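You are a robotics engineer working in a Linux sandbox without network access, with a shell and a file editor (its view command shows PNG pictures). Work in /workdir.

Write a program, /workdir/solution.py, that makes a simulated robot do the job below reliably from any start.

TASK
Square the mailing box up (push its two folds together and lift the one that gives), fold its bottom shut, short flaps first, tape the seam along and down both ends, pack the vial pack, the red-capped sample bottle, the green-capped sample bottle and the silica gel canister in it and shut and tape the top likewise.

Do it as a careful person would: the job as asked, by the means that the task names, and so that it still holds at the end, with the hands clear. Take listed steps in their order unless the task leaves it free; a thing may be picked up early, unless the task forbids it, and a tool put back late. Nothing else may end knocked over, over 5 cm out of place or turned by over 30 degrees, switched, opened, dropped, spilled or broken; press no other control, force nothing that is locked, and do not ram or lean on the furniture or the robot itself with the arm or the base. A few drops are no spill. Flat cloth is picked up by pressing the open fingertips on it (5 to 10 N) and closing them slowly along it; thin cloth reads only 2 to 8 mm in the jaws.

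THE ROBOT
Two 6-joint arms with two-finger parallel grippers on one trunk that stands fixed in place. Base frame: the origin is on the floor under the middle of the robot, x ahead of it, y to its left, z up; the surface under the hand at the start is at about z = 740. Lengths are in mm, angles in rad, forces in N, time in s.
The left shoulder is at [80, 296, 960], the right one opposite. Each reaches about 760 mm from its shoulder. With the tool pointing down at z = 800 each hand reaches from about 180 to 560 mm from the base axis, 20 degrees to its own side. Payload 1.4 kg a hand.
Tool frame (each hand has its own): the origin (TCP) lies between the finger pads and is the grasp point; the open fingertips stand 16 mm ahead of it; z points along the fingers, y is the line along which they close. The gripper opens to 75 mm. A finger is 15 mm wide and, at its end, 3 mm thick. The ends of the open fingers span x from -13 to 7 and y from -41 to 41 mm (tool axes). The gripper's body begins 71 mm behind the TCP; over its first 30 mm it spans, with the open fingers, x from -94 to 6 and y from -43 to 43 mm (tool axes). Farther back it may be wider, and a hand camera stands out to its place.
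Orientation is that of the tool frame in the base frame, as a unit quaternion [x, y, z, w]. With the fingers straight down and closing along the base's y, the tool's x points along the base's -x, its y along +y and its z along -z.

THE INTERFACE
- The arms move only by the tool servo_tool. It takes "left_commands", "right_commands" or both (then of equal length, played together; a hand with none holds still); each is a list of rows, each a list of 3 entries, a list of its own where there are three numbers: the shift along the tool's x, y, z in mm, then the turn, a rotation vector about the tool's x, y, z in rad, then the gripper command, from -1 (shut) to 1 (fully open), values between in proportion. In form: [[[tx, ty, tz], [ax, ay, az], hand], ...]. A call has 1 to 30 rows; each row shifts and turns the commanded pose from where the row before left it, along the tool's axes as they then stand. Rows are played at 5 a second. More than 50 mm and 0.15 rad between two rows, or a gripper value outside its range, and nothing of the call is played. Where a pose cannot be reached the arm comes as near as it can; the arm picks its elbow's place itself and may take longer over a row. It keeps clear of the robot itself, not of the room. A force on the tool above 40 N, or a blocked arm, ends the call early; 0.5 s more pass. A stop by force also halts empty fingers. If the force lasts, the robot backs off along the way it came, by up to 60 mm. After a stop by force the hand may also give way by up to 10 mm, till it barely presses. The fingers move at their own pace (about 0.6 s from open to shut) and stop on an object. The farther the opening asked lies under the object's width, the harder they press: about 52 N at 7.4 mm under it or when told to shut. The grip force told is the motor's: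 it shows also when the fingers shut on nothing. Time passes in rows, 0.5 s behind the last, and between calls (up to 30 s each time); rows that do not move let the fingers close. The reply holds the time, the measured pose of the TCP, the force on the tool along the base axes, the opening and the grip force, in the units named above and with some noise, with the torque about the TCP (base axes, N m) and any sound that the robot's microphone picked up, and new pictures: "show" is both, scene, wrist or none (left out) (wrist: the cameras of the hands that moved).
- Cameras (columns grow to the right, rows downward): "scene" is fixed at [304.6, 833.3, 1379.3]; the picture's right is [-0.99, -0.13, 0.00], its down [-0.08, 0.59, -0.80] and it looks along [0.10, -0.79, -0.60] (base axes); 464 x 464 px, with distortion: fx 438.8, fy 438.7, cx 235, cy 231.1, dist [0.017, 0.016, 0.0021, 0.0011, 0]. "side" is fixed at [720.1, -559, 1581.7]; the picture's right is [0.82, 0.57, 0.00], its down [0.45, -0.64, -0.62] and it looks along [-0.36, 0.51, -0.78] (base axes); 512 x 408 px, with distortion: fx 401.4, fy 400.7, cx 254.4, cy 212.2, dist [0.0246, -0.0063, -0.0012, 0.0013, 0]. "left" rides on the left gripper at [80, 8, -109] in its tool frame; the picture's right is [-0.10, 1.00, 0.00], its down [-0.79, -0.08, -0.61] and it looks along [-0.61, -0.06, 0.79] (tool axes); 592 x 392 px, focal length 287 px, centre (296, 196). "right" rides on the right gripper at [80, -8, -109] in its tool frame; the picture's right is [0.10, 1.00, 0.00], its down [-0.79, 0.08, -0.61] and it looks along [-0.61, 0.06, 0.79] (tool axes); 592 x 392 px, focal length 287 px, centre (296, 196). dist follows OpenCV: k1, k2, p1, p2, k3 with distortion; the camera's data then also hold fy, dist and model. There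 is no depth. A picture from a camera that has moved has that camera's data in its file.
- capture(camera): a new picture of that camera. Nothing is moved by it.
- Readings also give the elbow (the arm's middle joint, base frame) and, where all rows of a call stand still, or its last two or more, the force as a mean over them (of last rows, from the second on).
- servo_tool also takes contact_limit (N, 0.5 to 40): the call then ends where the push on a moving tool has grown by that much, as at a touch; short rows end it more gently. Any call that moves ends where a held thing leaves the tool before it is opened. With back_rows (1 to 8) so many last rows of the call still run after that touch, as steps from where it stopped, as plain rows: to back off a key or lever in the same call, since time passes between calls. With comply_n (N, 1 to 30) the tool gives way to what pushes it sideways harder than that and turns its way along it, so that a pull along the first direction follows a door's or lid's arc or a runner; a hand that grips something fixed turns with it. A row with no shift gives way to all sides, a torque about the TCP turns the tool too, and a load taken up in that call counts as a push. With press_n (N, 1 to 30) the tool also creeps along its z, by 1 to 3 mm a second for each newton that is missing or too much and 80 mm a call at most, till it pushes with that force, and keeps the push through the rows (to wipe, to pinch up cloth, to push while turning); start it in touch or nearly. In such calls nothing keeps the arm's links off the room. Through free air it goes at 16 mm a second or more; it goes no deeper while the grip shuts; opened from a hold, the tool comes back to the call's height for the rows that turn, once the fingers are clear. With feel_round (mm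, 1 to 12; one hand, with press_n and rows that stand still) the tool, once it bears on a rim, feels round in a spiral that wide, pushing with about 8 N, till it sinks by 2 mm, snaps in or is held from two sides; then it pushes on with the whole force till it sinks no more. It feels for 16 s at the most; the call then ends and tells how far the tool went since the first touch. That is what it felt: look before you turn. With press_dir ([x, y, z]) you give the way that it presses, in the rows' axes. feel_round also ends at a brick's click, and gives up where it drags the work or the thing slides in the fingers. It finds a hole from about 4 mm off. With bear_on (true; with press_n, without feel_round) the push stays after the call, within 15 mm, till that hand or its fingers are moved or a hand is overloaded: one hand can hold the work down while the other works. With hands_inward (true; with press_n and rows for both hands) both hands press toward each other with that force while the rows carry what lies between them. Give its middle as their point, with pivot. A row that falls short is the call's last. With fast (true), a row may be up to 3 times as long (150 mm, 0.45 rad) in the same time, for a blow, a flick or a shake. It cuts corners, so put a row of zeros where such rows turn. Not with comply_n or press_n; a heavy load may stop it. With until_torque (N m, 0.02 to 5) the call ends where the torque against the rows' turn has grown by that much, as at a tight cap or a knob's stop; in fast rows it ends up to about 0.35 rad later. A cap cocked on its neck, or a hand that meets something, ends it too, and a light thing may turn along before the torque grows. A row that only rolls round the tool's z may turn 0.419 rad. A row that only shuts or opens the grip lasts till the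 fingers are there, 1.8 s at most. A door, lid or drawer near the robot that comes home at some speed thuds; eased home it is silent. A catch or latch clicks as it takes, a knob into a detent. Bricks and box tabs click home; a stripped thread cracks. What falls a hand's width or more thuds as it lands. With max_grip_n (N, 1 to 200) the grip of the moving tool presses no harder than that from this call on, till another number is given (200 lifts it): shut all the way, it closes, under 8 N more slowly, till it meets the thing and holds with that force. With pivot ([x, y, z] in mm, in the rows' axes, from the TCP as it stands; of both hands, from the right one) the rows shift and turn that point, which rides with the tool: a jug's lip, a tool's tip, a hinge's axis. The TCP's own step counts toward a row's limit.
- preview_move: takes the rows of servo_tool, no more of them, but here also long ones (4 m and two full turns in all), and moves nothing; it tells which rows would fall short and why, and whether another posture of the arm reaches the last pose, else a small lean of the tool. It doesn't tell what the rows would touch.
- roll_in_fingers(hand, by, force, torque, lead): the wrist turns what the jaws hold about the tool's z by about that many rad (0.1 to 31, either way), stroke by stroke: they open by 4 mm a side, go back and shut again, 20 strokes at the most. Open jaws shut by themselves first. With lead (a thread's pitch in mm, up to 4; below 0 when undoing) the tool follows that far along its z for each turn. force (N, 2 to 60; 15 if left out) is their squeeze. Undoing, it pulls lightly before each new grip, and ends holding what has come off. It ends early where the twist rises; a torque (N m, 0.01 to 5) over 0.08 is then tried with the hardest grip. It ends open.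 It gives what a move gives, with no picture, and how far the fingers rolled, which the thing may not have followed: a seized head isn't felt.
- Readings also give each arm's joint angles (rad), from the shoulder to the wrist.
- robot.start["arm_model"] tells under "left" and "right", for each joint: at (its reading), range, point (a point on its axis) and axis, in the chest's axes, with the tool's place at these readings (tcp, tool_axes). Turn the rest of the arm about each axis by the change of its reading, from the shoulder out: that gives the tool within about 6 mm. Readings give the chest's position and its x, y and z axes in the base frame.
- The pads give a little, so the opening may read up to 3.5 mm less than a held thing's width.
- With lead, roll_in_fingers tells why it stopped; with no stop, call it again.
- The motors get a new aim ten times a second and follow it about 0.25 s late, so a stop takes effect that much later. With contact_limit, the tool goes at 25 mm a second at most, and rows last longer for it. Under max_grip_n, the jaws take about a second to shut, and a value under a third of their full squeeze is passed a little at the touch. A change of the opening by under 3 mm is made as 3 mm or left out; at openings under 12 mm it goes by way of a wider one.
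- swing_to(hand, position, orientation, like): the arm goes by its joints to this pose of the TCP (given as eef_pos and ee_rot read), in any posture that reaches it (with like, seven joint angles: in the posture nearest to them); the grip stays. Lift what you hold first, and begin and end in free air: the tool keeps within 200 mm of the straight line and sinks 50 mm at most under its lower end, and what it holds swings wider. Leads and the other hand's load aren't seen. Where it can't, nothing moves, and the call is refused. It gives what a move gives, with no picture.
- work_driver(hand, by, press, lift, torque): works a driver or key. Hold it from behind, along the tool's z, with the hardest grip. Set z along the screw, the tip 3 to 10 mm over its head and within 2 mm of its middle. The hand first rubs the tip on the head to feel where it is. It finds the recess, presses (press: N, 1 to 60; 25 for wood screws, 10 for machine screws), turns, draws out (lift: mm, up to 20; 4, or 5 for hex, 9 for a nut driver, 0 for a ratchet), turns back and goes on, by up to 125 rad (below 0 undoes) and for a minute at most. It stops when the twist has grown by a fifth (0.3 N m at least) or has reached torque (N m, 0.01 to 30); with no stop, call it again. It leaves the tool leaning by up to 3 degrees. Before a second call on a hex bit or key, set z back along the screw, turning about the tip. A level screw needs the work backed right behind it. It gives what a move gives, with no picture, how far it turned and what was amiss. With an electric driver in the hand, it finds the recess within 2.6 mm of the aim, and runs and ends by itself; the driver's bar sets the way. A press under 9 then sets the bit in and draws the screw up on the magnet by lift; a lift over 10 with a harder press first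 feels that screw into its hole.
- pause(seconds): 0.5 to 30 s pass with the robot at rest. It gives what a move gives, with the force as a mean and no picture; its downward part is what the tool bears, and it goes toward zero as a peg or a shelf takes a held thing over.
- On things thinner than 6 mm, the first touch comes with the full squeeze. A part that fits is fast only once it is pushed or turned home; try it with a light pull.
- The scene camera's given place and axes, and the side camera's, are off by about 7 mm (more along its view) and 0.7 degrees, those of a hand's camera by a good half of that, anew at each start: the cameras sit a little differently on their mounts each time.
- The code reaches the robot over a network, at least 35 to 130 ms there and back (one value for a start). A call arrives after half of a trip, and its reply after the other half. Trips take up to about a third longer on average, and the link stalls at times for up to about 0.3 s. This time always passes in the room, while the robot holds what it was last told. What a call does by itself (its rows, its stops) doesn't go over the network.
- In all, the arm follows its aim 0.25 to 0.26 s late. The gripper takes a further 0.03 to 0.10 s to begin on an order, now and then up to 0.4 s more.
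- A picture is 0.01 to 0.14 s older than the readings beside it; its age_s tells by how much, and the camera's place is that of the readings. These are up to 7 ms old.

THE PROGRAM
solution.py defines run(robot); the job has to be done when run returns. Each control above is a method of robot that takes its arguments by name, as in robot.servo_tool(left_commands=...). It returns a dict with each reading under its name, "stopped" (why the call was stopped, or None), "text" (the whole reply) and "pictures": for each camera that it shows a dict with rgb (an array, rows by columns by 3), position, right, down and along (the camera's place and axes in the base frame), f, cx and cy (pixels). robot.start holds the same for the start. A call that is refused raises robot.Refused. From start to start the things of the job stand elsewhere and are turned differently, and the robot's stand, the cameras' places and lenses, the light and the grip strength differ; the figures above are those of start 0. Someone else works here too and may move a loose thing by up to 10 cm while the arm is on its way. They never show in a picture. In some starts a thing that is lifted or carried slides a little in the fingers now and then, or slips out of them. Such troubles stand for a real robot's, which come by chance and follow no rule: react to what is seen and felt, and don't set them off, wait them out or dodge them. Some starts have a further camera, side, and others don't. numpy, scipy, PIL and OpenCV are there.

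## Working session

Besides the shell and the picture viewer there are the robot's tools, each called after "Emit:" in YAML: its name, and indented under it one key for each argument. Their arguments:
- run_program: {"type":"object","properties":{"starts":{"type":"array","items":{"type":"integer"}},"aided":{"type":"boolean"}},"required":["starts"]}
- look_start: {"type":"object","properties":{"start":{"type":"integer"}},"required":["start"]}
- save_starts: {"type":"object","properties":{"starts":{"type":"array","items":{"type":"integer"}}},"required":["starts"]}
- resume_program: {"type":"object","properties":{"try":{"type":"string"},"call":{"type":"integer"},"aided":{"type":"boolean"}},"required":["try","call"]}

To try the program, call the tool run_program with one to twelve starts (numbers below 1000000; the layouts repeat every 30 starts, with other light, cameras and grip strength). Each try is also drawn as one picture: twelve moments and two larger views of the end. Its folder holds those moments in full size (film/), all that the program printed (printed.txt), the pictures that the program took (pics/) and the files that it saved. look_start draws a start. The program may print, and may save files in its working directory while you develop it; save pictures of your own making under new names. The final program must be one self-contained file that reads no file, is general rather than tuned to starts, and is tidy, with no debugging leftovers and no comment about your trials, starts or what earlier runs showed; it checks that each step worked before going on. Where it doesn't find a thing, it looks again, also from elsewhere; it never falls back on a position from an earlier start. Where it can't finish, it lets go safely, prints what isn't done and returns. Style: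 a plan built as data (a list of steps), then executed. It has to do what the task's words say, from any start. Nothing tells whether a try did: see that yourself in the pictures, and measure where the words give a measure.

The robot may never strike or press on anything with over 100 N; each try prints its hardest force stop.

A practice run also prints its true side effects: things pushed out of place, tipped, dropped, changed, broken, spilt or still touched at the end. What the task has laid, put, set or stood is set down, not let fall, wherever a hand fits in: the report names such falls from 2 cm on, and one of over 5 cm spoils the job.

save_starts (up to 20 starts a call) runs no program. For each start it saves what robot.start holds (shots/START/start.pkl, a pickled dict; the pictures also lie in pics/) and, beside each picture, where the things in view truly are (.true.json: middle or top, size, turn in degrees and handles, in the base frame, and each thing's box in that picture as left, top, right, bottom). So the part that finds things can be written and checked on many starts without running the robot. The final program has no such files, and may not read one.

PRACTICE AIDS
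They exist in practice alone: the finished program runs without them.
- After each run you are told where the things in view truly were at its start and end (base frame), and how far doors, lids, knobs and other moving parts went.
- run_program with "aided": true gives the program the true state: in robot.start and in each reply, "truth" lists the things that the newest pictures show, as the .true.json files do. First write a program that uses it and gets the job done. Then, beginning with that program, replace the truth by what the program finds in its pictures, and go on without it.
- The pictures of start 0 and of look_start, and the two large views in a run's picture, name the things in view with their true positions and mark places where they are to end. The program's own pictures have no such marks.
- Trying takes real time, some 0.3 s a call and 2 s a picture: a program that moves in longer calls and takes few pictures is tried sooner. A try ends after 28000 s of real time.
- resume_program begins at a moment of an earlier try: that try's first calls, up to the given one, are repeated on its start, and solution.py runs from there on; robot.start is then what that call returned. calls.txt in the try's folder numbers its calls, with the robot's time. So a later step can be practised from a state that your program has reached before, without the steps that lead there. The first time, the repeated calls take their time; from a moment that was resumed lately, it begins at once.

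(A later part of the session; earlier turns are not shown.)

```bash
cd /workdir && cat src/j_tape.py
```

```text
# ---------------------------------------------------------------- the tape gun

HANDLE, ROLLER, GUN_MIDDLE = vec(-100, -24.5, 29), vec(106.5, -58, 31), vec(-15, -12.5, 24)
GUN_WEIGHT, GUN_LENGTH = 4.6, 297
GUN_ENDS = (pose(vec(110, -59, 24), turn(Z, 130)), pose(vec(-160, -24.5, 26)))
GUN_ON_ITS_BACK = pose(vec(0, 26, 58), turn(X, 180))
TAPING_GRASP = pose(HANDLE + 3 * X, axes(-Z, X))
ROLL_RIMS = ((55.0, 1), (39.5, -1))
HALFWAY = pose(vec(450, -450, 1080), turn(Z, 20) @ turn(Y, -60) @ DOWN)


def gun_pose(job):
    return job.rig.tool("right") @ job.gun_in_hand


def bearing_gun(job, gun, force=NONE):
    """The goal that has the gun in that pose, bears its weight and pushes with its roller."""
    roller, weight = carry(gun, ROLLER), GUN_WEIGHT * Z
    return Goal(gun @ inverse(job.gun_in_hand), None, force + weight, roller, cross(carry(gun, GUN_MIDDLE) - roller, weight) / 1000)


def gun_above(job, place, height):
    return bearing_gun(job, above(job, "right", place @ inverse(job.gun_in_hand), height).tool @ job.gun_in_hand)


def measure_gun(job, on_table=False):
    """Fits the rims of the roll of tape to the hand's own picture. On the table the gun lies level; in the air it may tilt."""
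    rig, view = job.rig, job.rig.view("right")
    gun, ways = gun_pose(job), np.array([heading(angle) for angle in range(110, 251, 2)])
    rims = np.vstack([ways * radius + GUN.height * Z for radius, _ in ROLL_RIMS])
    outward = np.vstack([ways * sign for _, sign in ROLL_RIMS])
    freedoms = np.eye(6)[[0, 1, 2 if on_table else 4]]
    if on_table:
        gun = gun @ pose(HANDLE) @ pose(NONE, turn(Y, np.degrees(gun[2, 0]))) @ pose(-HANDLE)

    def moved(twist):
        return gun @ pose(HANDLE) @ nudge(twist) @ pose(-HANDLE)

    for reach in (60, 40, 20, 10, 5, 4):
        pixels = view.project(carry(gun, rims))
        normals = view.project(carry(gun, rims + outward)) - pixels
        normals /= np.linalg.norm(normals, axis=1, keepdims=True)
        offsets = view.find_edges(pixels, normals, reach)
        found = np.isfinite(offsets) & (pixels[:, 1] > 5)
        if found.sum() < 25:
            raise Trouble("the gun does not sit in the hand as it should")
        rates = np.array([((view.project(carry(moved(f * 0.01), rims)) - pixels) * normals).sum(1) / 0.01 for f in freedoms]).T
        gun = moved(np.linalg.lstsq(rates[found], offsets[found], rcond=None)[0] @ freedoms)
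    job.gun_in_hand = inverse(rig.tool("right")) @ gun


def take_gun(job, grasp):
    rig = job.rig
    tool = take(job, "right", GUN, lambda place: place @ grasp, HARD)
    job.gun_in_hand = inverse(rig.tool("right")) @ shifted(rig.tool("right") @ inverse(grasp), (tool[2, 3] - rig.point("right")[2]) * Z)
    if grasp is TAPING_GRASP:
        measure_gun(job, on_table=True)
    rig.held = np.c_[carry(job.gun_in_hand, GUN_BALLS[:, :3]), GUN_BALLS[:, 3]]
    rig.move(pace=12, right=[gun_above(job, job.things[GUN.name], height) for height in (25, 100)])


def lay_gun(job, place):
    rig = job.rig
    rig.travel(pace=25, right=gun_above(job, place, 100))
    check_hold(job, "right", GUN)
    rig.move(pace=15, right=gun_above(job, place, 30))
    rig.settle(right=gun_above(job, place, 14))
    tool = place @ inverse(job.gun_in_hand)
    rig.move(pace=6, hold=1, right=[bearing_gun(job, place), Goal(tool)])
    release(job, "right", 38)
    job.things[GUN.name], job.gun_in_hand, rig.held = place, None, rig.held[:0]
    rig.move(pace=20, right=[above(job, "right", tool, 50), above(job, "right", tool, 150)])


def move_gun(job, target):
    """Carries the gun to the target and sees that it lies there."""
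    rig = job.rig
    grasps = [pose(HANDLE - 5 * X, turn(Y, -lean) @ DOWN) for lean in (0, 10, 20, 30, 40)]
    grasps += [TAPING_GRASP @ pose(NONE, turn(Y, -lean)) for lean in (0, 12, 24)]
    take_gun(job, max(grasps, key=lambda g: min(6, *[rig.slack("right", Goal(p @ g)) for p in (job.things[GUN.name], target)])))
    if job.gun_home is None:
        job.gun_home = job.things[GUN.name]
    lay_gun(job, target)
    rig.set_grip("right", OPEN)
    job.things[GUN.name] = find(job, GUN, [rig.view("right")], target[:3, 3])
    miss = gap_between(target, job.things[GUN.name])
    tell(f"gun miss {miss}")
    if norm(miss[:3]) > 25 or norm(miss[3:]) > 12:
        raise Trouble("the gun does not lie where it should")


def turn_gun_over(job):
    """Lets the overturned gun hang by one end from a light grip, then lays it down on its other side. Returns where it is then."""
    rig, room = job.rig, roominess(job, "right", OVERTURNED)

    def holding(gun, end, lean, side=-1):
        inward = (gun @ end)[:3, 0]
        return pose((gun @ end)[:3, 3], axes(inward * sin(lean) - Z * cos(lean), side * inward))

    lying = job.things[GUN.name] @ GUN_ON_ITS_BACK
    end, lean = max(((end, lean) for end in GUN_ENDS for lean in (35, 45, 25)), key=lambda way: min(room(holding(lying, *way)), 3))
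    if room(holding(lying, end, lean)) < LEAST_ROOM:
        raise Trouble("there is no way to turn the gun over")
    tool = take(job, "right", OVERTURNED, lambda place: holding(place @ GUN_ON_ITS_BACK, end, lean), GENTLE)
    hanging = pose(tool[:3, 3], holding(lying, end, 75)[:3, :3])
    rig.move(pace=12, right=[above(job, "right", blend(tool, hanging, part), 340 * part) for part in (0.1, 0.25, 0.5, 0.75, 1)])
    rig.set_grip("right", SHUT, **HARD)
    check_hold(job, "right", OVERTURNED)
    tell("hanging")
    tool = holding(shifted(GUN_REST, -20 * X), end, 0, 1)
    body = GUN_LENGTH * GUN_REST[:3, :3] @ unit(level(GUN_MIDDLE - end[:3, 3]))
    arc = [above(job, "right", shifted(tool, body * (1 - sin(slant))), GUN_LENGTH * cos(slant)) for slant in (25, 45, 60, 75, 90)]
    rig.travel(pace=20, right=arc[0])
    tell("swung")
    rig.move(pace=10, right=arc[1:3])
    tell("touch")
    rig.move(pace=8, hold=1, options=GENTLE, right=arc[3:])
    tell("flat")
    release(job, "right", 38)
    rig.move(pace=20, right=[above(job, "right", tool, 50), above(job, "right", tool, 150)])
    return GUN_REST[:3, 3]


def lay_gun_ready(job):
    """Lays the gun where the hand can take it the way round that taping needs."""
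    move_gun(job, GUN_REST)


def put_gun_back(job):
    move_gun(job, job.gun_home)
    overlook(job, *HANDS)


# ---------------------------------------------------------------- taping
# Places are in the axes of the box's top. The tape runs up the far end (-x), along the seam and down the near end.

TAPE_DRAG, TAPE_CONTRAST = 1.5, 0.12
FAR_END = ((-62, -40, 2), (-62, -40, 4.5), (-46, -40, 4.5), (-30, -40, 4.5), (-14, -40, 4))
FAR_EDGE = tuple((place, -38, 3) for place in range(-2, 46, 4))
FIRST_HALF = ((-108, -32, 5), (-95, -22, 7), (-78, -12, 8), (-60, -5, 9))
SECOND_HALF = ((-30, 0, 8), (0, 5, 8), (30, 10, 8), (58, 10, 8), (80, 15, 8))
NEAR_EDGE = ((97, 35, 7), (104, 55, 5.5), (110, 68, 3.5), *[(place, 72, 3) for place in range(120, 170, 5)])
NEAR_END = ((12, 74, 3), (16, 74, 5.5), (27, 74, 5.5), (38, 74, 5.5), (51, 62, 5.5), (64, 62, 5.5))


def roll_to(job, point, lean, force=NONE, pace=8):
    """Leads the gun's roller to a point on the line of the seam, and returns where on that line it got to."""
    frame, attitude = lid(job.box), axes(Y, -X * sin(lean) - Z * cos(lean))
    gun = frame @ pose(point + (job.lane + job.trim[0]) * Y, turn(job.trim[1:]) @ attitude) @ pose(-ROLLER)
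    goal = bearing_gun(job, gun, frame[:3, :3] @ force)
    if pace:
        job.rig.move(pace=pace, swing=3.5 * pace / 8, hold=2, right=goal)
    else:
        job.rig.travel(pace=30, right=goal)
    reached = inverse(frame) @ gun_pose(job)
    roller, most = carry(reached, ROLLER), vec(25, 8, 8, 8)
    job.trim = np.clip(job.trim - 0.5 * np.r_[roller[1] - job.lane, rotvec(reached[:3, :3] @ attitude.T)], -most, most)
    gtell(job, (point[0], point[2], lean, force[0], force[2]), roller)
    return roller * (X + Z)


def roll_along(job, at, normal, stages):
    """Rolls over one face, through stages (place, lean, push). Each push is counted from where the roller was found to bear."""
    ahead = cross(Y, normal)
    for place, lean, push in stages:
        at = roll_to(job, place * ahead + (at @ normal) * normal, lean, TAPE_DRAG * ahead - push * normal)
    return at


def round_edge(job, at, normal, stages):
    """Rolls on, through as many of the stages as it takes, until the roller sinks in beyond the face's edge."""
    for stage in stages:
        now = roll_along(job, at, normal, [stage])
        if (at - now) @ normal > 8:
            return now
    raise Trouble("the roller does not get round the edge")


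def rips(job):
    """How often the tape has been heard to come off the roll since it last parted."""
    return " ".join(job.rig.heard).split("snap")[-1].count("rip")


def line_up(job):
    """Sights along the seam with the hand that holds the flaps, and moves the gun's lane so that the roller lies on it."""
    view, frame = job.rig.view("left"), lid(job.box)
    roller, across = carry(inverse(frame) @ gun_pose(job), ROLLER), np.arange(-50, 50.1, 0.5)

    def profiles(image, places):
        return view.sample(image, view.project(carry(frame, places[:, None] + across[:, None] * Y)))

    places = np.linspace(vec(-70, 0, 2), vec(20, 0, 2), 19)
    red = profiles(view.colour[..., 0], places)
    darkness = (cv2.blur(red, (15, 1)) - red) * (np.abs(across) < 17)

    def evidence(line):
        offsets = line[0] + line[1] * places[:, 0]
        return sum(np.interp(offset, across, row) for offset, row in zip(offsets, darkness)) - (offsets ** 2).mean() - 2e4 * line[1] ** 2

    middle, slope = max(((m, s) for m in np.arange(-14, 14.1, 0.5) for s in np.arange(-0.06, 0.061, 0.005)), key=evidence)
    orange = profiles(view.tape(), np.linspace(vec(roller[0], 0, roller[2] - 8), vec(roller[0], 0, roller[2] + 22), 16)).mean(0)
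    window = np.convolve(orange - 0.3, np.ones(96), "same")
    if window.max() < 15:
        raise Trouble("the roller is not in sight")
    job.lane = roller[1] - across[window > window.max() - 0.5].mean() + middle + slope * -LONG / 2
    tell(f"lane {job.lane:.1f} seam {middle} {slope:.3f} roller {across[window > window.max() - 0.5].mean():.1f} {window.max():.0f}")


def seam_hold(job, along, force, up=0.0, lean=28):
    """The left hand's open fingers hold both long flaps down."""
    return on_box(job, vec(along, 0, 2 + up), axes(-X * sin(lean) - Z * cos(lean), X), vec(7, 0, 16), OPEN, -force * Z)


def edge_hold(job, force, up=0.0):
    """The left hand's shut fingers hold the box down beside the tape's lane."""
    way = heading(-50)
    return on_box(job, vec(95, -68, 2 + up), axes(-way * sin(45) - Z * cos(45), -way), vec(-7, 0, 16), SHUT, -force * Z)


def tape_contrast(views, frame, place, normal):
    """How much a place on the seam's line differs in colour from the card beside it; None where no view shows it."""
    points, contrasts = carry(frame, place + vec(-12, 12, -46, 46)[:, None] * Y), []
    for view in views:
        if view.sees(points).all() and unit(view.frame[:3, 3] - points[0]) @ frame[:3, :3] @ normal > 0.2:
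            red, green, blue = view.sample(view.colour, view.project(points)).T + 3
            contrasts.append(norm(np.log([red / blue, red / green]) @ vec(1, 1, -1, -1)) / 2)
    return max(contrasts, default=None)


def check_tape(job):
    """Looks at the seam and the near end. On the far end, which no hand can face, the tape was heard to take."""
    overlook(job, "right")
    job.rig.travel(left=gazing("left", vec(220, 220, 1130), carry(lid(job.box), vec(70, 0, -50))))
    views, frame = inspect(job, looseness(15, 8, 5, upper=(8, 0, 8, 0))), lid(job.box)
    if job.box.flaps[1, [FAR, NEAR]].max() < 58:
        raise Trouble("the flaps have sprung open")
    job.box = with_flaps(job.box, {FAR: 90, NEAR: 90})
    for name, normal, places in (("seam", Z, np.linspace(vec(-105, 0, 2), vec(105, 0, 2), 15)),
                                 ("near end", X, np.linspace(vec(123, 0, -14), vec(123, 0, -32), 3))):
        contrasts = [tape_contrast(views, frame, place, normal) for place in places]
        tell(f"{name} {[c and round(float(c), 2) for c in contrasts]}")
        if sum(contrast is not None and contrast < TAPE_CONTRAST for contrast in contrasts) > 1:
            raise Trouble(f"there is no tape on the {name}")


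def tape_seam(job, place, angle):
    rig = job.rig
    if job.box.flaps[1, [FAR, NEAR]].max() < 58 and not stands_at(job.box, place, angle, 24, 6):
        fold_long_flap(job, NEAR, place, angle)
    job.shapes += [with_flaps(job.box, {FAR: far, NEAR: near}) for far in (50, 90) for near in (50, 90)]
    if rig.slack("right", Goal(job.things[GUN.name] @ TAPING_GRASP)) < 3:
        lay_gun_ready(job)
    take_gun(job, TAPING_GRASP)
    rig.travel(pace=25, right=bearing_gun(job, HALFWAY @ job.gun_in_hand))
    rig.travel(left=seam_hold(job, 145, 0, 85, 40))
    rig.move(left=seam_hold(job, 45, 0, 75, 40))
    for up, force in ((30, 3), (10, 6), (0, 12), (0, 16)):
        rig.move(pace=8, hold=1, left=seam_hold(job, 45, force, up))
    job.box, job.trim, job.lane = with_flaps(job.box, {FAR: 90, NEAR: 90}), np.zeros(4), 0.0
    tell("held")
    roll_to(job, vec(-185, 0, 30), -35, pace=0)
    measure_gun(job)
    if norm(gap_between(TAPING_GRASP, inverse(job.gun_in_hand))[3:]) > 15 + 4 * job.attempt:
        raise Trouble("the gun has turned in the fingers")
    roll_to(job, vec(-165, 0, 4), -40)
    line_up(job)
    for extra in (0, 1.5, 3):
        roll_to(job, vec(-162, 0, -62), -40, pace=16)
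        roll_to(job, vec(-152, 0, -62), -40)
        rig.heard.clear()
        at = roll_along(job, vec(-136, 0, 0), -X, np.array(FAR_END) + vec(0, 0, extra))
        if rips(job) >= 2:
            break
        roll_to(job, vec(-160, 0, -14), -40)
    else:
        raise Trouble("the tape does not take on the far end")
    at = roll_along(job, round_edge(job, at, -X, FAR_EDGE), Z, FIRST_HALF)
    rig.move(pace=12, left=[seam_hold(job, 45, 0), seam_hold(job, 65, 0, 45)])
    rig.travel(left=edge_hold(job, 0, 45))
    rig.move(pace=12, left=edge_hold(job, 0, 10))
    for force in (8, 16):
        rig.move(pace=10, hold=1, left=edge_hold(job, force))
    at = roll_along(job, at, Z, SECOND_HALF)
    at = roll_along(job, round_edge(job, at, Z, NEAR_EDGE), X, NEAR_END)
    rig.heard.clear()
    for lean in (50, 40, 34, 28, 20):
        at = roll_along(job, at, X, [(62, lean, 4)])
        if "".join(rig.heard).endswith("snap"):
            break
    roll_to(job, vec(170, 0, -60), 25)
    roll_to(job, vec(175, 0, 50), 15, pace=16)
    roll_to(job, vec(0, 0, 90), 0, pace=24)
    rig.move(pace=15, left=[edge_hold(job, 0), edge_hold(job, 0, 90)])
    rig.travel(pace=25, right=bearing_gun(job, HALFWAY @ job.gun_in_hand))
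    overlook(job, "left")
    measure_gun(job)
    lay_gun(job, GUN_REST)
    check_tape(job)
```

```bash
cd /workdir && cat src/e_things.py src/f_job.py
```

```text
# ---------------------------------------------------------------- the loose things

def disc(*radii):
    return np.array([r * heading(a + r) for r in radii for a in range(0, 360, 20)])


def oblong(x0, x1, y0, y1):
    """Points round a rectangle."""
    xs, ys = np.linspace(x0, x1, 14), np.linspace(y0, y1, 5)
    return np.array([(x, y, 0) for x in xs for y in (y0, y1)] + [(x, y, 0) for x in (x0, x1) for y in ys])


def border(corners, offset):
    """Points round a polygon, that far outside it. Its corners run clockwise."""
    return np.vstack([np.linspace(a, b, int(norm(b - a) / 8) + 2)[1:-1] + offset * unit(cross(Z, b - a))
                      for a, b in zip(corners, np.roll(corners, -1, 0))])


Mark = namedtuple("Mark", "colour inside outside")
Mark.__doc__ = "Points on a thing that have a colour as seen from above, and points round them that have not."


@dataclass(frozen=True)
class Kind:
    """A thing as it rests on the table. Its first mark is a patch of that radius at that height.

    The fingers hold it at the height `held_at`; on its way down the hand checks its place from the heights in `looks`.
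    """
    name: str
    height: float
    radius: float
    held_at: float
    width: float
    marks: tuple
    period: float = 0.0
    looks: tuple = (75, 36)


def bottle(colour):
    return Kind(f"{colour}-capped sample bottle", 70, 13, 69, 27, (Mark(colour, disc(5, 11), disc(16, 22)),))


def on_its_side(kind):
    """A bottle that has fallen over: the cap at the origin, and the body toward -x, where it hides the table."""
    marks = (Mark(kind.marks[0].colour, oblong(-3, 3, -9, 9), oblong(-15, 15, -21, 21)),
             Mark("table", oblong(-80, 22, -33, 33), oblong(-58, -22, -7, 7)))
    return replace(kind, height=21, radius=9, held_at=23, width=38, marks=marks, period=360, looks=())


VIALS = Kind("vial pack", 38, 19, 33, 45, (Mark("white", np.vstack([oblong(-36, 36, -15, 18), oblong(-30, 30, -12, 2)]),
                                                np.vstack([oblong(-42, 42, -21, 24), oblong(-50, 50, -28, 31)])),), 180)
RED, GREEN = bottle("red"), bottle("green")
CANISTER = Kind("silica gel canister", 42, 22, 35, 44, (Mark("white", disc(10, 20), disc(25, 33)),))
GUN = Kind("tape gun", 54, 37, 29, 22, (Mark("blue", np.vstack([disc(20, 34), oblong(-180, -72, -32, -17) - 8 * Z]),
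                                             np.vstack([disc(41, 48), oblong(-200, -58, -39, -10) - 8 * Z])),), 360, (130,))
ITEMS = (VIALS, RED, GREEN, CANISTER)

# The overturned gun shows its grey plate, and beside it, at the origin, a piece of the roll's blue core.
GUN_PLATE = np.array([(-75, 11, 0), (-75, 66, 0), (50, 80, 0), (101, 92, 0), (108, 84, 0), (33, 11, 0)], float)
OVERTURNED = replace(GUN, height=57, radius=11, width=27, marks=(
    Mark("blue", np.vstack([oblong(-14, 14, -5, 7), oblong(-160, -90, 45, 56) - 17 * Z]), oblong(-42, 42, -20, 18)),
    Mark("grey", border(GUN_PLATE, -4), border(GUN_PLATE, 5))))
FALLEN = {RED.name: on_its_side(RED), GREEN.name: on_its_side(GREEN), GUN.name: OVERTURNED}


def colours(view):
    """Masks of the colours that tell the things apart, judged against the table's own blue and its brightness near by."""
    red, green, blue = np.moveaxis(view.colour + 6, 2, 0)
    cool, verdant = hues(view.colour)
    cool, glaring = cool - Balance.TABLE_BLUE, np.minimum(red, blue) > 228
    table = ((np.abs(cool + 0.01) < 0.16) * (np.abs(verdant) < 0.09) * ~glaring * view.free).astype(np.float32)
    laid, seen = Chart.lay(view, np.dstack([cool, green]), TABLE)
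    laid = laid[seen & Chart.MIDDLE & (laid[..., 0] > -0.24)]
    light = np.median(laid[:, 1]) if len(laid) > 300 else 110
    near = (cv2.blur(green * table, (101, 101)) + 0.02 * light) / (cv2.blur(table, (101, 101)) + 0.02)
    pale = (np.abs(cool + 0.35) < 0.17) & (red < 1.2 * green) & (green < 1.15 * red)
    masks = {"red": (red > 1.45 * green) & (green ** 3 < red * blue ** 2),
             "green": verdant > 0.33,
             "white": glaring | pale & (green > 0.9 * np.minimum(light, near)),
             "grey": (np.abs(cool + 0.29) < 0.13) & (np.abs(verdant) < 0.07),
             "blue": (cool > 0.24) & (blue > green),
             "table": table}
    return {name: mask.astype(np.float32) for name, mask in masks.items()}


def colour_mask(view, name):
    view.masks = view.masks or colours(view)
    return view.masks[name]


def match(mark, height, views, places):
    """How well the mark fits the pictures at each place (x, y, angle): 1 at best."""
    points = np.vstack([mark.inside, mark.outside])
    c, s = cos(places[:, 2:]), sin(places[:, 2:])
    world = np.stack([places[:, :1] + c * points[:, 0] - s * points[:, 1], places[:, 1:2] + s * points[:, 0] + c * points[:, 1],
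                      np.broadcast_to(points[:, 2] + height, (len(places), len(points)))], -1)
    total, count, middle = np.zeros(world.shape[:2]), np.full(world.shape[:2], 1e-6), world.mean((0, 1))
    for view in views:
        if view.sees(middle + disc(0, 25)).mean() > 0.3:
            pixels, ray = view.project(world), view.frame[:3, 3] - middle
            weight = view.sample(view.free, pixels) * unit(ray)[2] ** 2 / norm(ray)
            total, count = total + weight * view.sample(colour_mask(view, mark.colour), pixels), count + weight
    share = np.where(count > 1e-4, total / count, 0.5)
    return share[:, :len(mark.inside)].mean(1) - share[:, len(mark.inside):].mean(1)


def refine(kind, views, near, turns=(0,)):
    """The best fit of the thing close to a pose, and the pose that has it."""
    place = vec(*near[:2, 3], azimuth(near[:3, 0]))
    for step, turns in ((4, turns), (2, np.arange(-6, 7, 1.5)), (1, np.arange(-2, 2.1, 0.5))):
        shifts = np.arange(-3, 4) * step
        places = place + np.stack(np.meshgrid(shifts, shifts, turns if kind.period else [0]), -1).reshape(-1, 3)
        fits = np.mean([match(mark, near[2, 3] + kind.height, views, places) for mark in kind.marks], 0)
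        place = places[fits > fits.max() - 0.01].mean(0) if step < 4 else places[fits.argmax()]
    return fits.max(), pose(level(place, near[2, 3]), turn(Z, place[2]))


def spot(kind, views, region, ground=TABLE):
    """The best fit of a thing in that region of the chart, and its pose: None if the views do not show it."""
    evidence, count = 0, 0.3
    for view in views:
        mask, seen = Chart.lay(view, colour_mask(view, kind.marks[0].colour), ground + kind.height)
        evidence, count = evidence + mask * seen, count + seen
    offsets = np.hypot(*np.mgrid[-12:13, -12:13]) * Chart.CELL
    core, ring = offsets < kind.radius, (offsets > kind.radius + 6) & (offsets < kind.radius + 22)
    scores = cv2.filter2D(evidence / count, -1, core / core.sum() - ring / ring.sum()) * region
    fits = [(0.5, None)]
    while len(fits) < 6 and scores.max() > 0.15:
        point = level(Chart.XY[np.unravel_index(scores.argmax(), scores.shape)], ground)
        scores[Chart.distance(point) < 30] = 0
        fits.append(refine(kind, views, pose(point), np.arange(-kind.period / 2, kind.period / 2 + 1, 5)))
    return max((fit for fit in fits if fit[1] is None or region[Chart.distance(fit[1][:3, 3]) < 8].any()), key=lambda fit: fit[0])


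def best_form(forms, views, region, ground=TABLE):
    """The form of a thing that fits the views best, and its pose."""
    (_, place), form = max(((spot(form, views, region, ground), form) for form in forms), key=lambda found: found[0][0])
    return form, place


def bare_table(views):
    """The cells of the chart where the pictures show the table top. Its colour beyond its straight edges is floor."""
    votes, count = 0, 0.1
    for view in views:
        mask, seen = Chart.lay(view, colour_mask(view, "table"), TABLE)
        votes, count = votes + mask * seen, count + seen

    def edge(angle, least):
        """How sharply the colour ends in that direction from the table's middle, and the cells short of that line."""
        out = np.maximum(((Chart.XY - vec(550, 0)) @ heading(angle)[:2] - least) / Chart.CELL, 0).astype(int)
        totals = np.bincount(out.ravel(), (votes / count).ravel() ** 4, 10)[1:]
        steps = totals[:-4] - totals[4:]
        return steps.max(), out <= steps.argmax() + 2

    front = max(range(120, 241), key=lambda angle: edge(angle, 100)[0])
    within = edge(front, 100)[1] & edge(front - 90, 380)[1] & edge(front + 90, 380)[1]
    return (cv2.medianBlur((votes > 0.34 * count + 0.07).astype(np.uint8), 5) > 0) & within


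def hull(cells):
    outline = cv2.convexHull(cv2.findNonZero(cells.astype(np.uint8)))
    return cv2.fillConvexPoly(np.zeros(cells.shape, np.uint8), outline, 1) > 0


# ---------------------------------------------------------------- the job's state, and looking

VIEWPOINTS = [(270, 220, 1000, 90), (510, 220, 1000, 120), (450, 160, 1060, -90), (270, 400, 1060, -90), (270, 160, 1000, -60)]
TIP = vec(0, 0, 16)


class Job:
    """What is known so far.

    `shapes` are other states that the box may be in during the present step; `astray` tells where things left the fingers;
    `mirror` lays the berths in the box out so that the canister's lies where its hand has room.
    """

    def __init__(self, robot):
        self.rig = Rig(robot)
        self.box = self.table = self.gun_home = self.gun_in_hand = None
        self.things, self.loads, self.astray, self.packed = {}, {}, {}, set()
        self.shapes, self.attempt, self.mirror = [], 0, 0
        self.trim, self.lane = np.zeros(4), 0.0

    def others(self, kind):
        """The places of all other things."""
        return {name: place for name, place in self.things.items() if name != kind.name}


def mirrored(hand, x, y, z):
    """A place given for the left hand, or its mirror image for the right."""
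    return vec(x, y * SIDE[hand], z)


def nearest_hands(place):
    return sorted(HANDS, key=lambda hand: -place[1, 3] * SIDE[hand])


def overlook(job, *hands):
    """Takes the hands up and back to where their cameras see the box."""
    target = vec(430, 0, TABLE) if job.box is None else level(job.box.middle, job.box.corners()[..., 2].mean())
    job.rig.travel(**{hand: gazing(hand, mirrored(hand, 200, 290, 1170), target)._replace(grip=OPEN) for hand in hands})


def sure(fit, loose):
    limits = np.r_[2.2, 2.2, 4, 2, 2, 0.9, 3, np.full(8, np.inf)]
    return fit.share > max(0.66, 0.84 - 0.04 * len(fit.counts)) and fit.counts[:, 0].sum() > 60 and (fit.doubt < np.maximum(limits, 0.05 * loose)).all()


def search(job, views, loose):
    """Fits the box as it is expected; failing that, in the other shapes that it may have and in places round about."""
    eyes = job.rig.eyes
    fit = eyes.fit(views, job.box, loose)
    if fit.share < 0.8:
        starts = [job.box.changed(np.r_[far * heading(way), 0, 0, 20 * (-1) ** (way // 45) * (far < 60), np.zeros(9)])
                  for far in (45, 95) for way in range(0, 360, 45)]
        rough = max((eyes.fit(views, start, loose * 1.5, (30, 20, 12, 6)) for start in [*job.shapes, *starts]), key=lambda f: f.share)
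        other = eyes.fit(views, rough.box, loose, (10, 6, 4, 3))
        if other.share > fit.share + 0.03:
            return other
    return fit


def look(job, loose, free=HANDS):
    """Finds the box again, with one camera after another until that is sure; the free hands may move for it.

    A picture that does not fit at all is left out where two others agree.
    """
    rig, views = job.rig, []
    for moved in ((), free):
        if moved:
            overlook(job, *moved)
        worth = {}
        for name in moved or (*HANDS, *rig.fixed):
            outlook = rig.outlook(name)
            worth[name] = len(outlook.rim(job.box.corners())[0]) * (norm(outlook.frame[:3, 3] - job.box.middle) > 230)
        for name in sorted((name for name in worth if worth[name] > 30), key=worth.get, reverse=True):
            views.append(rig.view(name))
            fit = search(job, views, loose)
            agreeing = [view for view, (found, visible) in zip(views, fit.counts) if found >= 0.2 * visible]
            used = agreeing if len(agreeing) > 1 else views
            if len(used) < len(views):
                fit = search(job, used, loose)
            if sure(fit, loose):
                job.box = fit.box
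                return used
    raise Trouble("the box is not where it should be")


def inspect(job, loose):
    """Finds the box again. Returns pictures of it from both hands, and any others that this took."""
    views = look(job, loose)
    return views + [job.rig.view(hand) for hand in HANDS if hand not in [view.name for view in views]]


def survey(job):
    """Finds the flat box, and learns the arms' and cameras' errors from pictures of it. Then finds the other things."""
    rig = job.rig
    overlook(job, *HANDS)
    views = [rig.view(name) for name in (*rig.fixed, *HANDS)]
    box = rig.eyes.fit(views, spot_flat_box(views), looseness(25, 6), (40, 24, 16, 10, 6, 4)).box
    box = right_way_round(views, box)
    target = np.clip(flat_place(box)[0], vec(380, -90, 0), vec(500, 90, TABLE))
    for x, y, z, roll in VIEWPOINTS:
        rig.travel(**{hand: gazing(hand, mirrored(hand, x, y, z), target, roll * SIDE[hand]) for hand in HANDS})
        rig.pause(0.5)
        views += [rig.view(hand) for hand in HANDS]
    rig.travel(**{hand: gazing(hand, mirrored(hand, 260, 400, 1130), mirrored(hand, 420, 440, TABLE)) for hand in HANDS})
    rig.pause(0.5)
    views += [rig.view(hand) for hand in HANDS]
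    fit = rig.eyes.fit(views, box, looseness(25, 6), (40, 24, 16, 10, 6, 4, 3, 3))
    if fit.share < 0.88 - 0.03 * job.attempt:
        raise Trouble("the pictures of the flat box do not agree")
    rig.eyes.learn(fit)
    job.box, job.table, job.things = fit.box, bare_table(views), {}
    for kind in (*ITEMS, GUN):
        job.things[kind.name] = find(job, kind, views)


def vacant(job, kind, near=None, radius=140):
    """The cells of the table on which the thing may be."""
    cells = hull(job.table)
    for place in job.others(kind).values():
        cells &= Chart.distance(place[:3, 3]) > 35
    return cells if near is None else cells & (Chart.distance(near) < radius)


def sweep(job, near):
    """Yields pictures of one part of the table after another."""
    for hand in sorted(HANDS, key=lambda hand: 0 if near is None else -near[1] * SIDE[hand]):
        for x, y in ((400, 330), (540, 150), (300, 130), (520, 480)):
            job.rig.travel(**{hand: gazing(hand, mirrored(hand, 170 + 0.3 * x, 130 + 0.6 * y, 1170), mirrored(hand, x, y, TABLE))})
            yield job.rig.view(hand)


def find(job, kind, views, near=None):
    """Where a thing stands: by these views, or else by new ones from other places."""
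    place, more = spot(kind, views, vacant(job, kind, near))[1], sweep(job, near)
    while place is None:
        view = next(more, None)
        if view is None:
            raise Trouble(f"the {kind.name} is not in sight")
        place = spot(kind, [view], vacant(job, kind))[1]
    return place


def examine(job, forms, near):
    """Looks from three sides for a thing that has fallen. Returns the form that fits best, and its place."""
    rig, more = job.rig, sweep(job, near)
    while True:
        hand, views = nearest_hands(pose(near))[0], []
        out = level(near - rig.arms[hand].base)
        for side in (-28, 0, 28):
            eye = level(rig.arms[hand].base, 1120) + heading(azimuth(out) + side) * np.interp(norm(out), (260, 620), (175, 320))
            rig.travel(**{hand: gazing(hand, eye, level(near, TABLE))._replace(grip=OPEN)})
            views.append(rig.view(hand))
        form, place = best_form(forms, views, vacant(job, forms[0], near, 240))
        if place is not None:
            return form, place
        while place is None:
            view = next(more, None)
            if view is None:
                raise Trouble(f"the {form.name} is not in sight")
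            place = best_form(forms, [view], vacant(job, forms[0]))[1]
        near = place[:3, 3]
```

```bash
cd /workdir && ls runs/092_start162 runs/092_start162/film runs/092_start162/pics | head -120; tail -40 runs/092_start162/printed.txt; sed -n 190,215p runs/092_start162/calls.txt | cut -c1-220
```

```text
runs/092_start162:
calls.txt
dev.txt
film
film.png
log.pkl
pics
printed.txt
solution.py

runs/092_start162/film:
00_0s.png
01_27s.png
02_76s.png
03_101s.png
04_126s.png
05_159s.png
06_205s.png
07_248s.png
08_314s.png
09_387s.png
10_513s.png
11_636s.png

runs/092_start162/pics:
000_left.json
000_left.png
000_right.json
000_right.png
000_scene.json
000_scene.png
000_side.json
000_side.png
002_scene.json
002_scene.png
003_side.json
003_side.png
004_left.json
004_left.png
005_right.json
005_right.png
009_left.json
009_left.png
010_right.json
010_right.png
013_left.json
013_left.png
014_right.json
014_right.png
018_left.json
018_left.png
019_right.json
019_right.png
023_left.json
023_left.png
024_right.json
024_right.png
028_left.json
028_left.png
029_right.json
029_right.png
032_left.json
032_left.png
033_right.json
033_right.png
037_left.json
037_left.png
039_left.json
039_left.png
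057_right.json
057_right.png
059_right.json
059_right.png
078_left.json
078_left.png
080_left.json
080_left.png
098_left.json
098_left.png
100_left.json
100_left.png
118_scene.json
118_scene.png
119_right.json
119_right.png
122_right.json
122_right.png
138_right.json
138_right.png
160_scene.json
160_scene.png
161_right.json
161_right.png
172_left.json
172_left.png
192_left.json
192_left.png
193_right.json
193_right.png
200_right.json
200_right.png
209_left.json
209_left.png
216_scene.json
216_scene.png
217_left.json
217_left.png
225_left.json
225_left.png
228_right.json
228_right.png
232_right.json
232_right.png
244_left.json
244_left.png
246_right.json
246_right.png
248_right.json
248_right.png
251_right.json
  !stop 200 stopped in row 7 (right hand): the held thing left the tool; the commanded pose is now the measured one
bottom: tape the seam: a move was cut short (stopped in row 7 (right hand): the held thing left the tool; the commanded pose is now the measured one)
bottom: tape the seam: the tape gun is not in sight
bottom: tape the seam: the tape gun is not in sight
bottom: tape the seam: the tape gun is not in sight
bottom: tape the seam: the tape gun is not in sight
Not done: bottom: tape the seam; tip it onto its side; stand it on its bottom; pack the vial pack; pack the red-capped sample bottle; pack the green-capped sample bottle; pack the silica gel canister; top: fold the short flaps; top: fold the far long flap; top
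real 1049 s 88 pics
190 394.5 s servo_tool
191 394.7 s capture
192 399.3 s servo_tool
193 400.8 s servo_tool
194 400.8 s capture
195 404.0 s servo_tool
196 405.6 s servo_tool
197 407.0 s servo_tool
198 407.0 s capture
199 410.1 s servo_tool
200 412.4 s servo_tool
201 413.9 s pause
202 415.3 s servo_tool
203 417.3 s servo_tool
204 418.4 s servo_tool
205 420.8 s servo_tool
206 423.9 s servo_tool
207 424.6 s swing_to
208 425.4 s swing_to
209 425.6 s capture
210 428.8 s servo_tool
211 428.9 s capture
212 431.3 s servo_tool
213 431.4 s capture
214 433.7 s servo_tool
215 433.7 s capture
```

```bash
cd /workdir && cat src/g_arrange.py | sed -n 1,200p; cat tmp/dv.py; cat tmp/pm.py
```

```text
# ---------------------------------------------------------------- picking up and setting down

FLAT_PLACE, FLAT_ANGLE = vec(425, -80, TABLE), -90
GUN_REST = pose(vec(480, -420, TABLE), turn(Z, 70))
GUN_BALLS = np.vstack([beads(vec(-180, -24, 29), vec(100, -50, 29), 25, 10), beads(10 * Z, 10 * Z, 62, 1)])
LEAST_ROOM = -7
SHELF = vec(160, 440, 840)
Lean = namedtuple("Lean", "pitch roll")
Lean.__doc__ = "Pitch leans the fingers along their faces; roll leans them sideways, so that a flat-sided thing tilts with them."
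UPRIGHT = Lean(0, 0)
GENTLE, HARD = {"max_grip_n": 18}, {"max_grip_n": 200}


def obstacles(job, kind):
    """Balls that cover the other things."""
    shapes = {VIALS.name: beads(vec(-20, 0, 16), vec(20, 0, 16), 28, 3), CANISTER.name: beads(20 * Z, 20 * Z, 28, 1), GUN.name: GUN_BALLS}
    placed = [(place, shapes.get(name, beads(20 * Z, 52 * Z, 20, 2))) for name, place in job.others(kind).items()]
    return np.vstack([np.c_[carry(place, balls[:, :3]), balls[:, 3]] for place, balls in placed])


def beyond_walls(box, points):
    """How far the points lie outside the upright box's walls; below zero inside them."""
    beyond = np.abs(carry(inverse(box.frame), points)[..., :2]) - vec(LONG, SHORT) / 2
    return np.minimum(beyond.max(-1), 0) + np.linalg.norm(np.maximum(beyond, 0), axis=-1)


def clearance(a, b):
    return (np.linalg.norm(a[:, None, :3] - b[None, :, :3], axis=2) - a[:, None, 3] - b[None, :, 3]).min()


def roominess(job, hand, kind):
    """A measure of the hand's room in a pose: to its joints' ends, the robot, the table, the box and the other things."""
    rig, others, rim = job.rig, obstacles(job, kind), job.box.corners()[..., 2].max()

    def room(tool):
        balls = rig.arms[hand].balls(tool, kind.width + 24)
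        column = np.hypot(*(balls[-34:, :2] - rig.arms[hand].base[:2]).T) - balls[-34:, 3] - 85
        bulky = balls[balls[:, 3] > 20]
        shelf = np.linalg.norm(np.maximum(np.abs(bulky[:, :3]) - SHELF, 0), axis=1) - bulky[:, 3]
        walls = np.hypot(beyond_walls(job.box, balls[:, :3]), np.maximum(balls[:, 2] - rim, 0)) - balls[:, 3]
        return min(3 * rig.slack(hand, Goal(tool), 11), clearance(balls, others) + 4, column.min(), shelf.min(),
                   walls.min() + 4 if upright(job.box) else np.inf, (bulky[:, 2] - bulky[:, 3]).min() - TABLE, 25)

    return room


def grasp_pose(job, hand, kind, place, lean=UPRIGHT):
    """The pose in which the hand holds the thing at that place with most room, and how much room that is."""
    point, room = place[:3, 3] + kind.held_at * Z, roominess(job, hand, kind)
    outward = azimuth(point - job.rig.arms[hand].base)
    angles = azimuth(place[:3, 0]) + vec(0, 180) if kind.period else outward + np.arange(-100, 101, 10)
    tools = [pose(point, turn(Z, angle) @ turn(Y, -lean.pitch) @ turn(X, lean.roll) @ DOWN) for angle in angles]
    return max(((tool, room(tool) - abs(wrap(azimuth(-tool[:3, 0]) - outward)) / 50) for tool in tools), key=lambda found: found[1])


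def above(job, hand, tool, height, grip=None):
    return Goal(job.rig.within_reach(hand, shifted(tool, height * Z)), grip)


def check_hold(job, hand, kind):
    if abs(job.rig.width(hand) - kind.width) > 9:
        job.astray[kind.name] = job.rig.point(hand)
        raise Trouble(f"the fingers do not hold the {kind.name}")


def release(job, hand, room):
    job.rig.set_grip(hand, opening(job.rig.width(hand) + room))
    job.loads.pop(hand, None)


def vantage(hold):
    """A hold on a thing, moved over the thing's origin if that would else lie behind the camera's field."""
    toward = -level(hold[:3, 3])
    return shifted(hold, toward * (toward @ hold[:3, 0] > 0))


def hover(job, hand, kind, grasp):
    """Brings the open fingers to just above the thing, watching it on the way down. Returns the pose for the grasp."""
    rig, grip = job.rig, opening(kind.width + 30)
    for _ in range(5):
        place = job.things[kind.name]
        hold = inverse(place) @ grasp(place)
        sight = vantage(hold) if kind is GUN else hold
        rig.travel(**{hand: above(job, hand, place @ sight, 215 if upright(job.box) and kind is not GUN else 170, OPEN)})
        for height in kind.looks:
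            rig.settle(6, **{hand: above(job, hand, place @ sight, height, OPEN if height > 50 else grip)})
            expected, (fit, place) = place, refine(kind, [rig.view(hand)], place, np.arange(-15, 16, 5))
            tell(f"look {height} {fit:.2f} {gap_between(expected, place)[[0, 1, 5]]}")
            if fit < 0.45 or norm(place[:3, 3] - expected[:3, 3]) > 17:
                break
        else:
            job.things[kind.name] = place
            rig.settle(**{hand: above(job, hand, place @ hold, 36, grip)})
            return place @ hold
        rig.move(**{hand: above(job, hand, expected @ sight, 130, OPEN)})
        job.things[kind.name] = find(job, kind, [rig.view(hand)], expected[:3, 3])
    raise Trouble(f"the {kind.name} does not stay where it was seen")


def take(job, hand, kind, grasp, squeeze):
    """Shuts the fingers on the thing. `grasp` tells the tool's pose for the thing's place."""
    rig, tool = job.rig, hover(job, hand, kind, grasp)
    rig.move_on(hand, above(job, hand, tool, 36).tool, tool, 10)
    rig.set_grip(hand, SHUT, **squeeze)
    check_hold(job, hand, kind)
    job.loads[hand] = (kind, tool)
    return tool


def lift(job, hand, tool):
    """Raises what the hand holds, and clear of the box if it was inside."""
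    inside = upright(job.box) and beyond_walls(job.box, tool[:3, 3]) < 0
    job.rig.move(pace=15, **{hand: [above(job, hand, tool, up) for up in ((30, 110, 170, 215) if inside else (30, 110))]})


def pick(job, hand, kind, lean=UPRIGHT):
    """Lifts the thing. Returns how far above its foot it is held."""
    def grasp(place):
        tool, room = grasp_pose(job, hand, kind, place, lean)
        if room < LEAST_ROOM:
            raise Trouble(f"there is no room to take the {kind.name}")
        return tool

    tool = take(job, hand, kind, grasp, GENTLE)
    height = job.rig.point(hand)[2] - job.things[kind.name][2, 3]
    lift(job, hand, tool)
    return height


def set_down(job, hand, kind, tool):
    rig = job.rig
    rig.travel(pace=30, **{hand: above(job, hand, tool, max(115, rig.point(hand)[2] - tool[2, 3]))})
    rig.move(pace=20, **{hand: above(job, hand, tool, 110)})
    rig.move(pace=15, **{hand: Goal(shifted(tool, 15 * Z))})
    rig.settle(**{hand: Goal(shifted(tool, -1 * Z))})
    release(job, hand, 22)
    rig.move(pace=20, **{hand: [above(job, hand, tool, 40), above(job, hand, tool, 150)]})


def best_lean(job, hand, kind, place):
    """The least lean with which the hand has room to take the thing there, or None."""
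    leans = [Lean(pitch, roll) for pitch in range(0, 49, 12) for roll in (range(-30, 31, 10) if kind.period else [0])]
    rooms = {lean: grasp_pose(job, hand, kind, place, lean)[1] for lean in leans}
    lean = max(leans, key=lambda lean: min(rooms[lean], 2) - lean.pitch / 30 - abs(lean.roll) / 15)
    return lean if rooms[lean] > LEAST_ROOM + 2 else None


# ---------------------------------------------------------------- making room

def flat_outline(centre, angle, margin):
    """The chart's cells that the flat box covers there."""
    return (np.abs((Chart.XY - centre[:2]) @ turn(Z, angle)[:2, :2]) < vec(205, 137) + margin).all(-1)


def next_flat_place(centre, angle):
    """Where the next push takes the flat box: it comes away from the back of the table before it turns far."""
    shift, swing = FLAT_PLACE - centre, wrap(FLAT_ANGLE - angle)
    if abs(swing) > 35 and shift[0] < -30:
        swing = 0
    return centre + shift * min(1, 130 / (norm(shift) + 1e-6)), angle + np.clip(swing, -36, 36)


def work_area(job):
    """The cells that the box, the hands and the gun will sweep, widened by a thing's size."""
    x, y = np.moveaxis(Chart.XY, 2, 0)
    area = (y < np.where((x > 310) & (x < 560), 320, 275)) & ((y > -350) | (x > 365))
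    centre, angle = flat_place(job.box)
    for _ in range(8 if job.box.shear < 45 else 0):
        after, turned = next_flat_place(centre, angle)
        for part in (0, 0.33, 0.67):
            area |= flat_outline(centre + (after - centre) * part, angle + (turned - angle) * part, 50)
        centre, angle = after, turned
    return area


def parking_place(job, hand, kind, lean):
    """A place on bare table, outside the work area, where the hand can set the thing down and take it again."""
    edge = cv2.distanceTransform(job.table.astype(np.uint8), cv2.DIST_L2, 3) * Chart.CELL
    apart = np.min([Chart.distance(ball) - ball[3] for ball in obstacles(job, kind)], 0)
    out = Chart.distance(job.rig.arms[hand].base)
    score = np.minimum(edge, 55) * 2 + np.minimum(apart, 95) - np.abs(out - 340) / 8 - Chart.distance(job.things[kind.name][:3, 3]) / 20
    score[work_area(job) | (edge < (50 if kind.period else 27)) | (apart < 45) | (out < 205) | (out > 470)] = -np.inf
    score[Chart.XY[..., 1] * SIDE[hand] < 0] = -np.inf
    while score.max() > -np.inf:
        point = level(Chart.XY[np.unravel_index(score.argmax(), score.shape)], TABLE)
        place = pose(point, turn(Z, azimuth(point - job.rig.arms[hand].base)))
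        if min(grasp_pose(job, hand, kind, place, angle)[1] for angle in (UPRIGHT, lean)) > 1:
            return place
        score[Chart.distance(point) < 18] = -np.inf
    return None


def park(job, kind):
    """Sets a thing aside, where it can be taken upright later. Returns whether there was a way to."""
    place = job.things[kind.name]
    for hand in nearest_hands(place):
        lean = best_lean(job, hand, kind, place)
        target = lean and parking_place(job, hand, kind, lean._replace(roll=0))
        if target is not None:
            height = pick(job, hand, kind, lean)
import pickle,json,glob,sys,time,os
for f in sorted(glob.glob('/workdir/src/?_*.py'))+['/workdir/src/dev.py']: exec(compile(open(f).read(),f,'exec'))
arms={h:Arm(h) for h in HANDS}
def rd(st,h): return pose(st[h+'_eef_pos'],Rotation.from_quat(st[h+'_ee_rot']).as_matrix())
def mkview(st,n,pic):
    balls=np.vstack([arms[h].balls(rd(st,h),st[h+'_width']) for h in HANDS if h!=n])
    v=View(n,pic,rd(st,n) if n in HANDS else None,balls,np.ones(3,np.float32))
    if n in HANDS: v.hide_gripper(st[n+'_width'])
    return v
def shot(s):
    st=pickle.load(open(f'/workdir/shots/{s}/start.pkl','rb')); T={}
    for f in glob.glob(f'/workdir/shots/{s}/pics/*.true.json'):
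        for t in json.load(open(f))['things']: T[t['name'].replace('mailing box ','')]=t
    return st,T,[mkview(st,n,p) for n,p in st['pictures'].items()]
def rundir(r):
    r,*s=str(r).split(':'); return glob.glob(f'/workdir/runs/{int(r):03d}_'+(f'start{s[0]}' if s else '*'))[0]
class Run:
    def __init__(s,r):
        s.d=rundir(r); s.__dict__.update(pickle.load(open(s.d+'/log.pkl','rb'))); s.V={v[0]:v for v in s.views}
        fs=sorted(f for f in glob.glob(s.d+'/pics/*.png') if '/000_' not in f); fs=fs[len(fs)-len(s.views):]; s.files=dict(zip(s.V,fs))
    def view(s,no,cal=True):
        _,name,reading,w,balls,err=s.V[no]; f=s.files[no]; assert name in f,(f,name); c=json.load(open(f[:-4]+'.json')); c['rgb']=cv2.imread(f)[...,::-1].copy()
        B=s.__dict__.setdefault('bal',{}).setdefault(name,Balance())
        if cal: E=Eyes({h:Arm(h) for h in HANDS}); E.errors=err
        for _ in range(2):
            v=View(name,c,reading,balls,B.gains); v.no=no
            if name in HANDS: v.hide_gripper(w)
            if cal: v.frame=E.camera(v)
            if _ or getattr(s,'nobal',0) or not B.learn(v): break
        return v
    def prime(s):
        for n in sorted(s.V)[:16]: s.view(n)
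        return s
    def truth(s,upto=10**9):
        T={}
        for e in s.log[:upto-s.base+1]:
            for t in e[1].get('truth') or []: T[t['name'].replace('mailing box ','')]=t
        return T
    def job(s,k=-1):
        j=_unpack(s.snap[k][2],None); j.rig.eyes.arms=j.rig.arms; return j
def draw(v,box,k=2):
    im=cv2.resize(v.rgb,None,fx=k,fy=k,interpolation=cv2.INTER_CUBIC)
    c=box.corners() if isinstance(box,Box) else box; m,n,e=v.rim(c)
    if len(m):
        px=v.project(m@c.reshape(-1,3)); o=v.find_edges(px,n,3)
        for p,x in zip(px,o): cv2.circle(im,tuple(((p+.5)*k-.5).round().astype(int)),max(1,k//2+1),(0,255,0) if abs(x)<1 else (255,255,0) if abs(x)<3 else (255,0,0),-1)
    return im
def mont(ims,cols,sc=1,out='/workdir/tmp/m.png'):
    h=max(i.shape[0] for i in ims); w=max(i.shape[1] for i in ims); W=np.zeros((h*((len(ims)+cols-1)//cols),w*cols,3),np.uint8)
    for k,i in enumerate(ims): W[k//cols*h:k//cols*h+i.shape[0],k%cols*w:k%cols*w+i.shape[1]]=i
    cv2.imwrite(out,cv2.resize(W,None,fx=sc,fy=sc,interpolation=cv2.INTER_AREA)[...,::-1])
def trueflat(T):
    m=T.get('mailing box')
    if m: return flat_box(vec(*m['centre'])+85*heading(m['yaw']),m['yaw'])
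    k=T.get('back wall') or T['left wall']; a=azimuth(vec(*k['axis']))+90; return flat_box(vec(*k['centre'])+(-85 if 'back wall' in T else 120)*heading(a),a)
def clearance(a,b): return (np.linalg.norm(a[:,None,:3]-b[None,:,:3],axis=2)-a[:,None,3]-b[None,:,3]).min()
def ortho(v,c,yaw,z,W=120,H=120,s=2):
    a,b=np.meshgrid(np.arange(W*s)/s-W/2,H/2-np.arange(H*s)/s); P=level(c,z)+a[...,None]*heading(yaw)+b[...,None]*heading(yaw+90)
    return v.sample(v.rgb,v.project(P)).copy()
def gridon(im,s=2,step=20):
    H,W=im.shape[:2]
    for x in range(-400,401,step):
        for y in range(-400,401,step): cv2.circle(im,(int(W/2+x*s),int(H/2+y*s)),2 if x==y==0 else 1,(0,255,0),-1)
    return im
print=builtins.print
import sys,cv2,numpy as np,glob
d=glob.glob('/workdir/runs/%03d_start%s'%(int(sys.argv[1].split(':')[0]),sys.argv[1].split(':')[1]))[0]
cols=int(sys.argv[2]); ims=[]
for n in sys.argv[3:]:
    f=glob.glob(f'{d}/pics/{int(n):03d}_*.png')[0]; i=cv2.imread(f); 
    if i.shape[0]>392: i=cv2.resize(i,None,fx=392/i.shape[0],fy=392/i.shape[0])
    cv2.putText(i,f.split('/')[-1][:-4],(5,18),0,.6,(0,255,255),2); ims.append(i)
W=np.zeros((392*((len(ims)+cols-1)//cols),592*cols,3),np.uint8)
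for k,i in enumerate(ims): W[k//cols*392:k//cols*392+i.shape[0],k%cols*592:k%cols*592+i.shape[1]]=i
s=min(1,1500/W.shape[1]); cv2.imwrite('/workdir/tmp/m.png',cv2.resize(W,None,fx=s,fy=s,interpolation=cv2.INTER_AREA))
```

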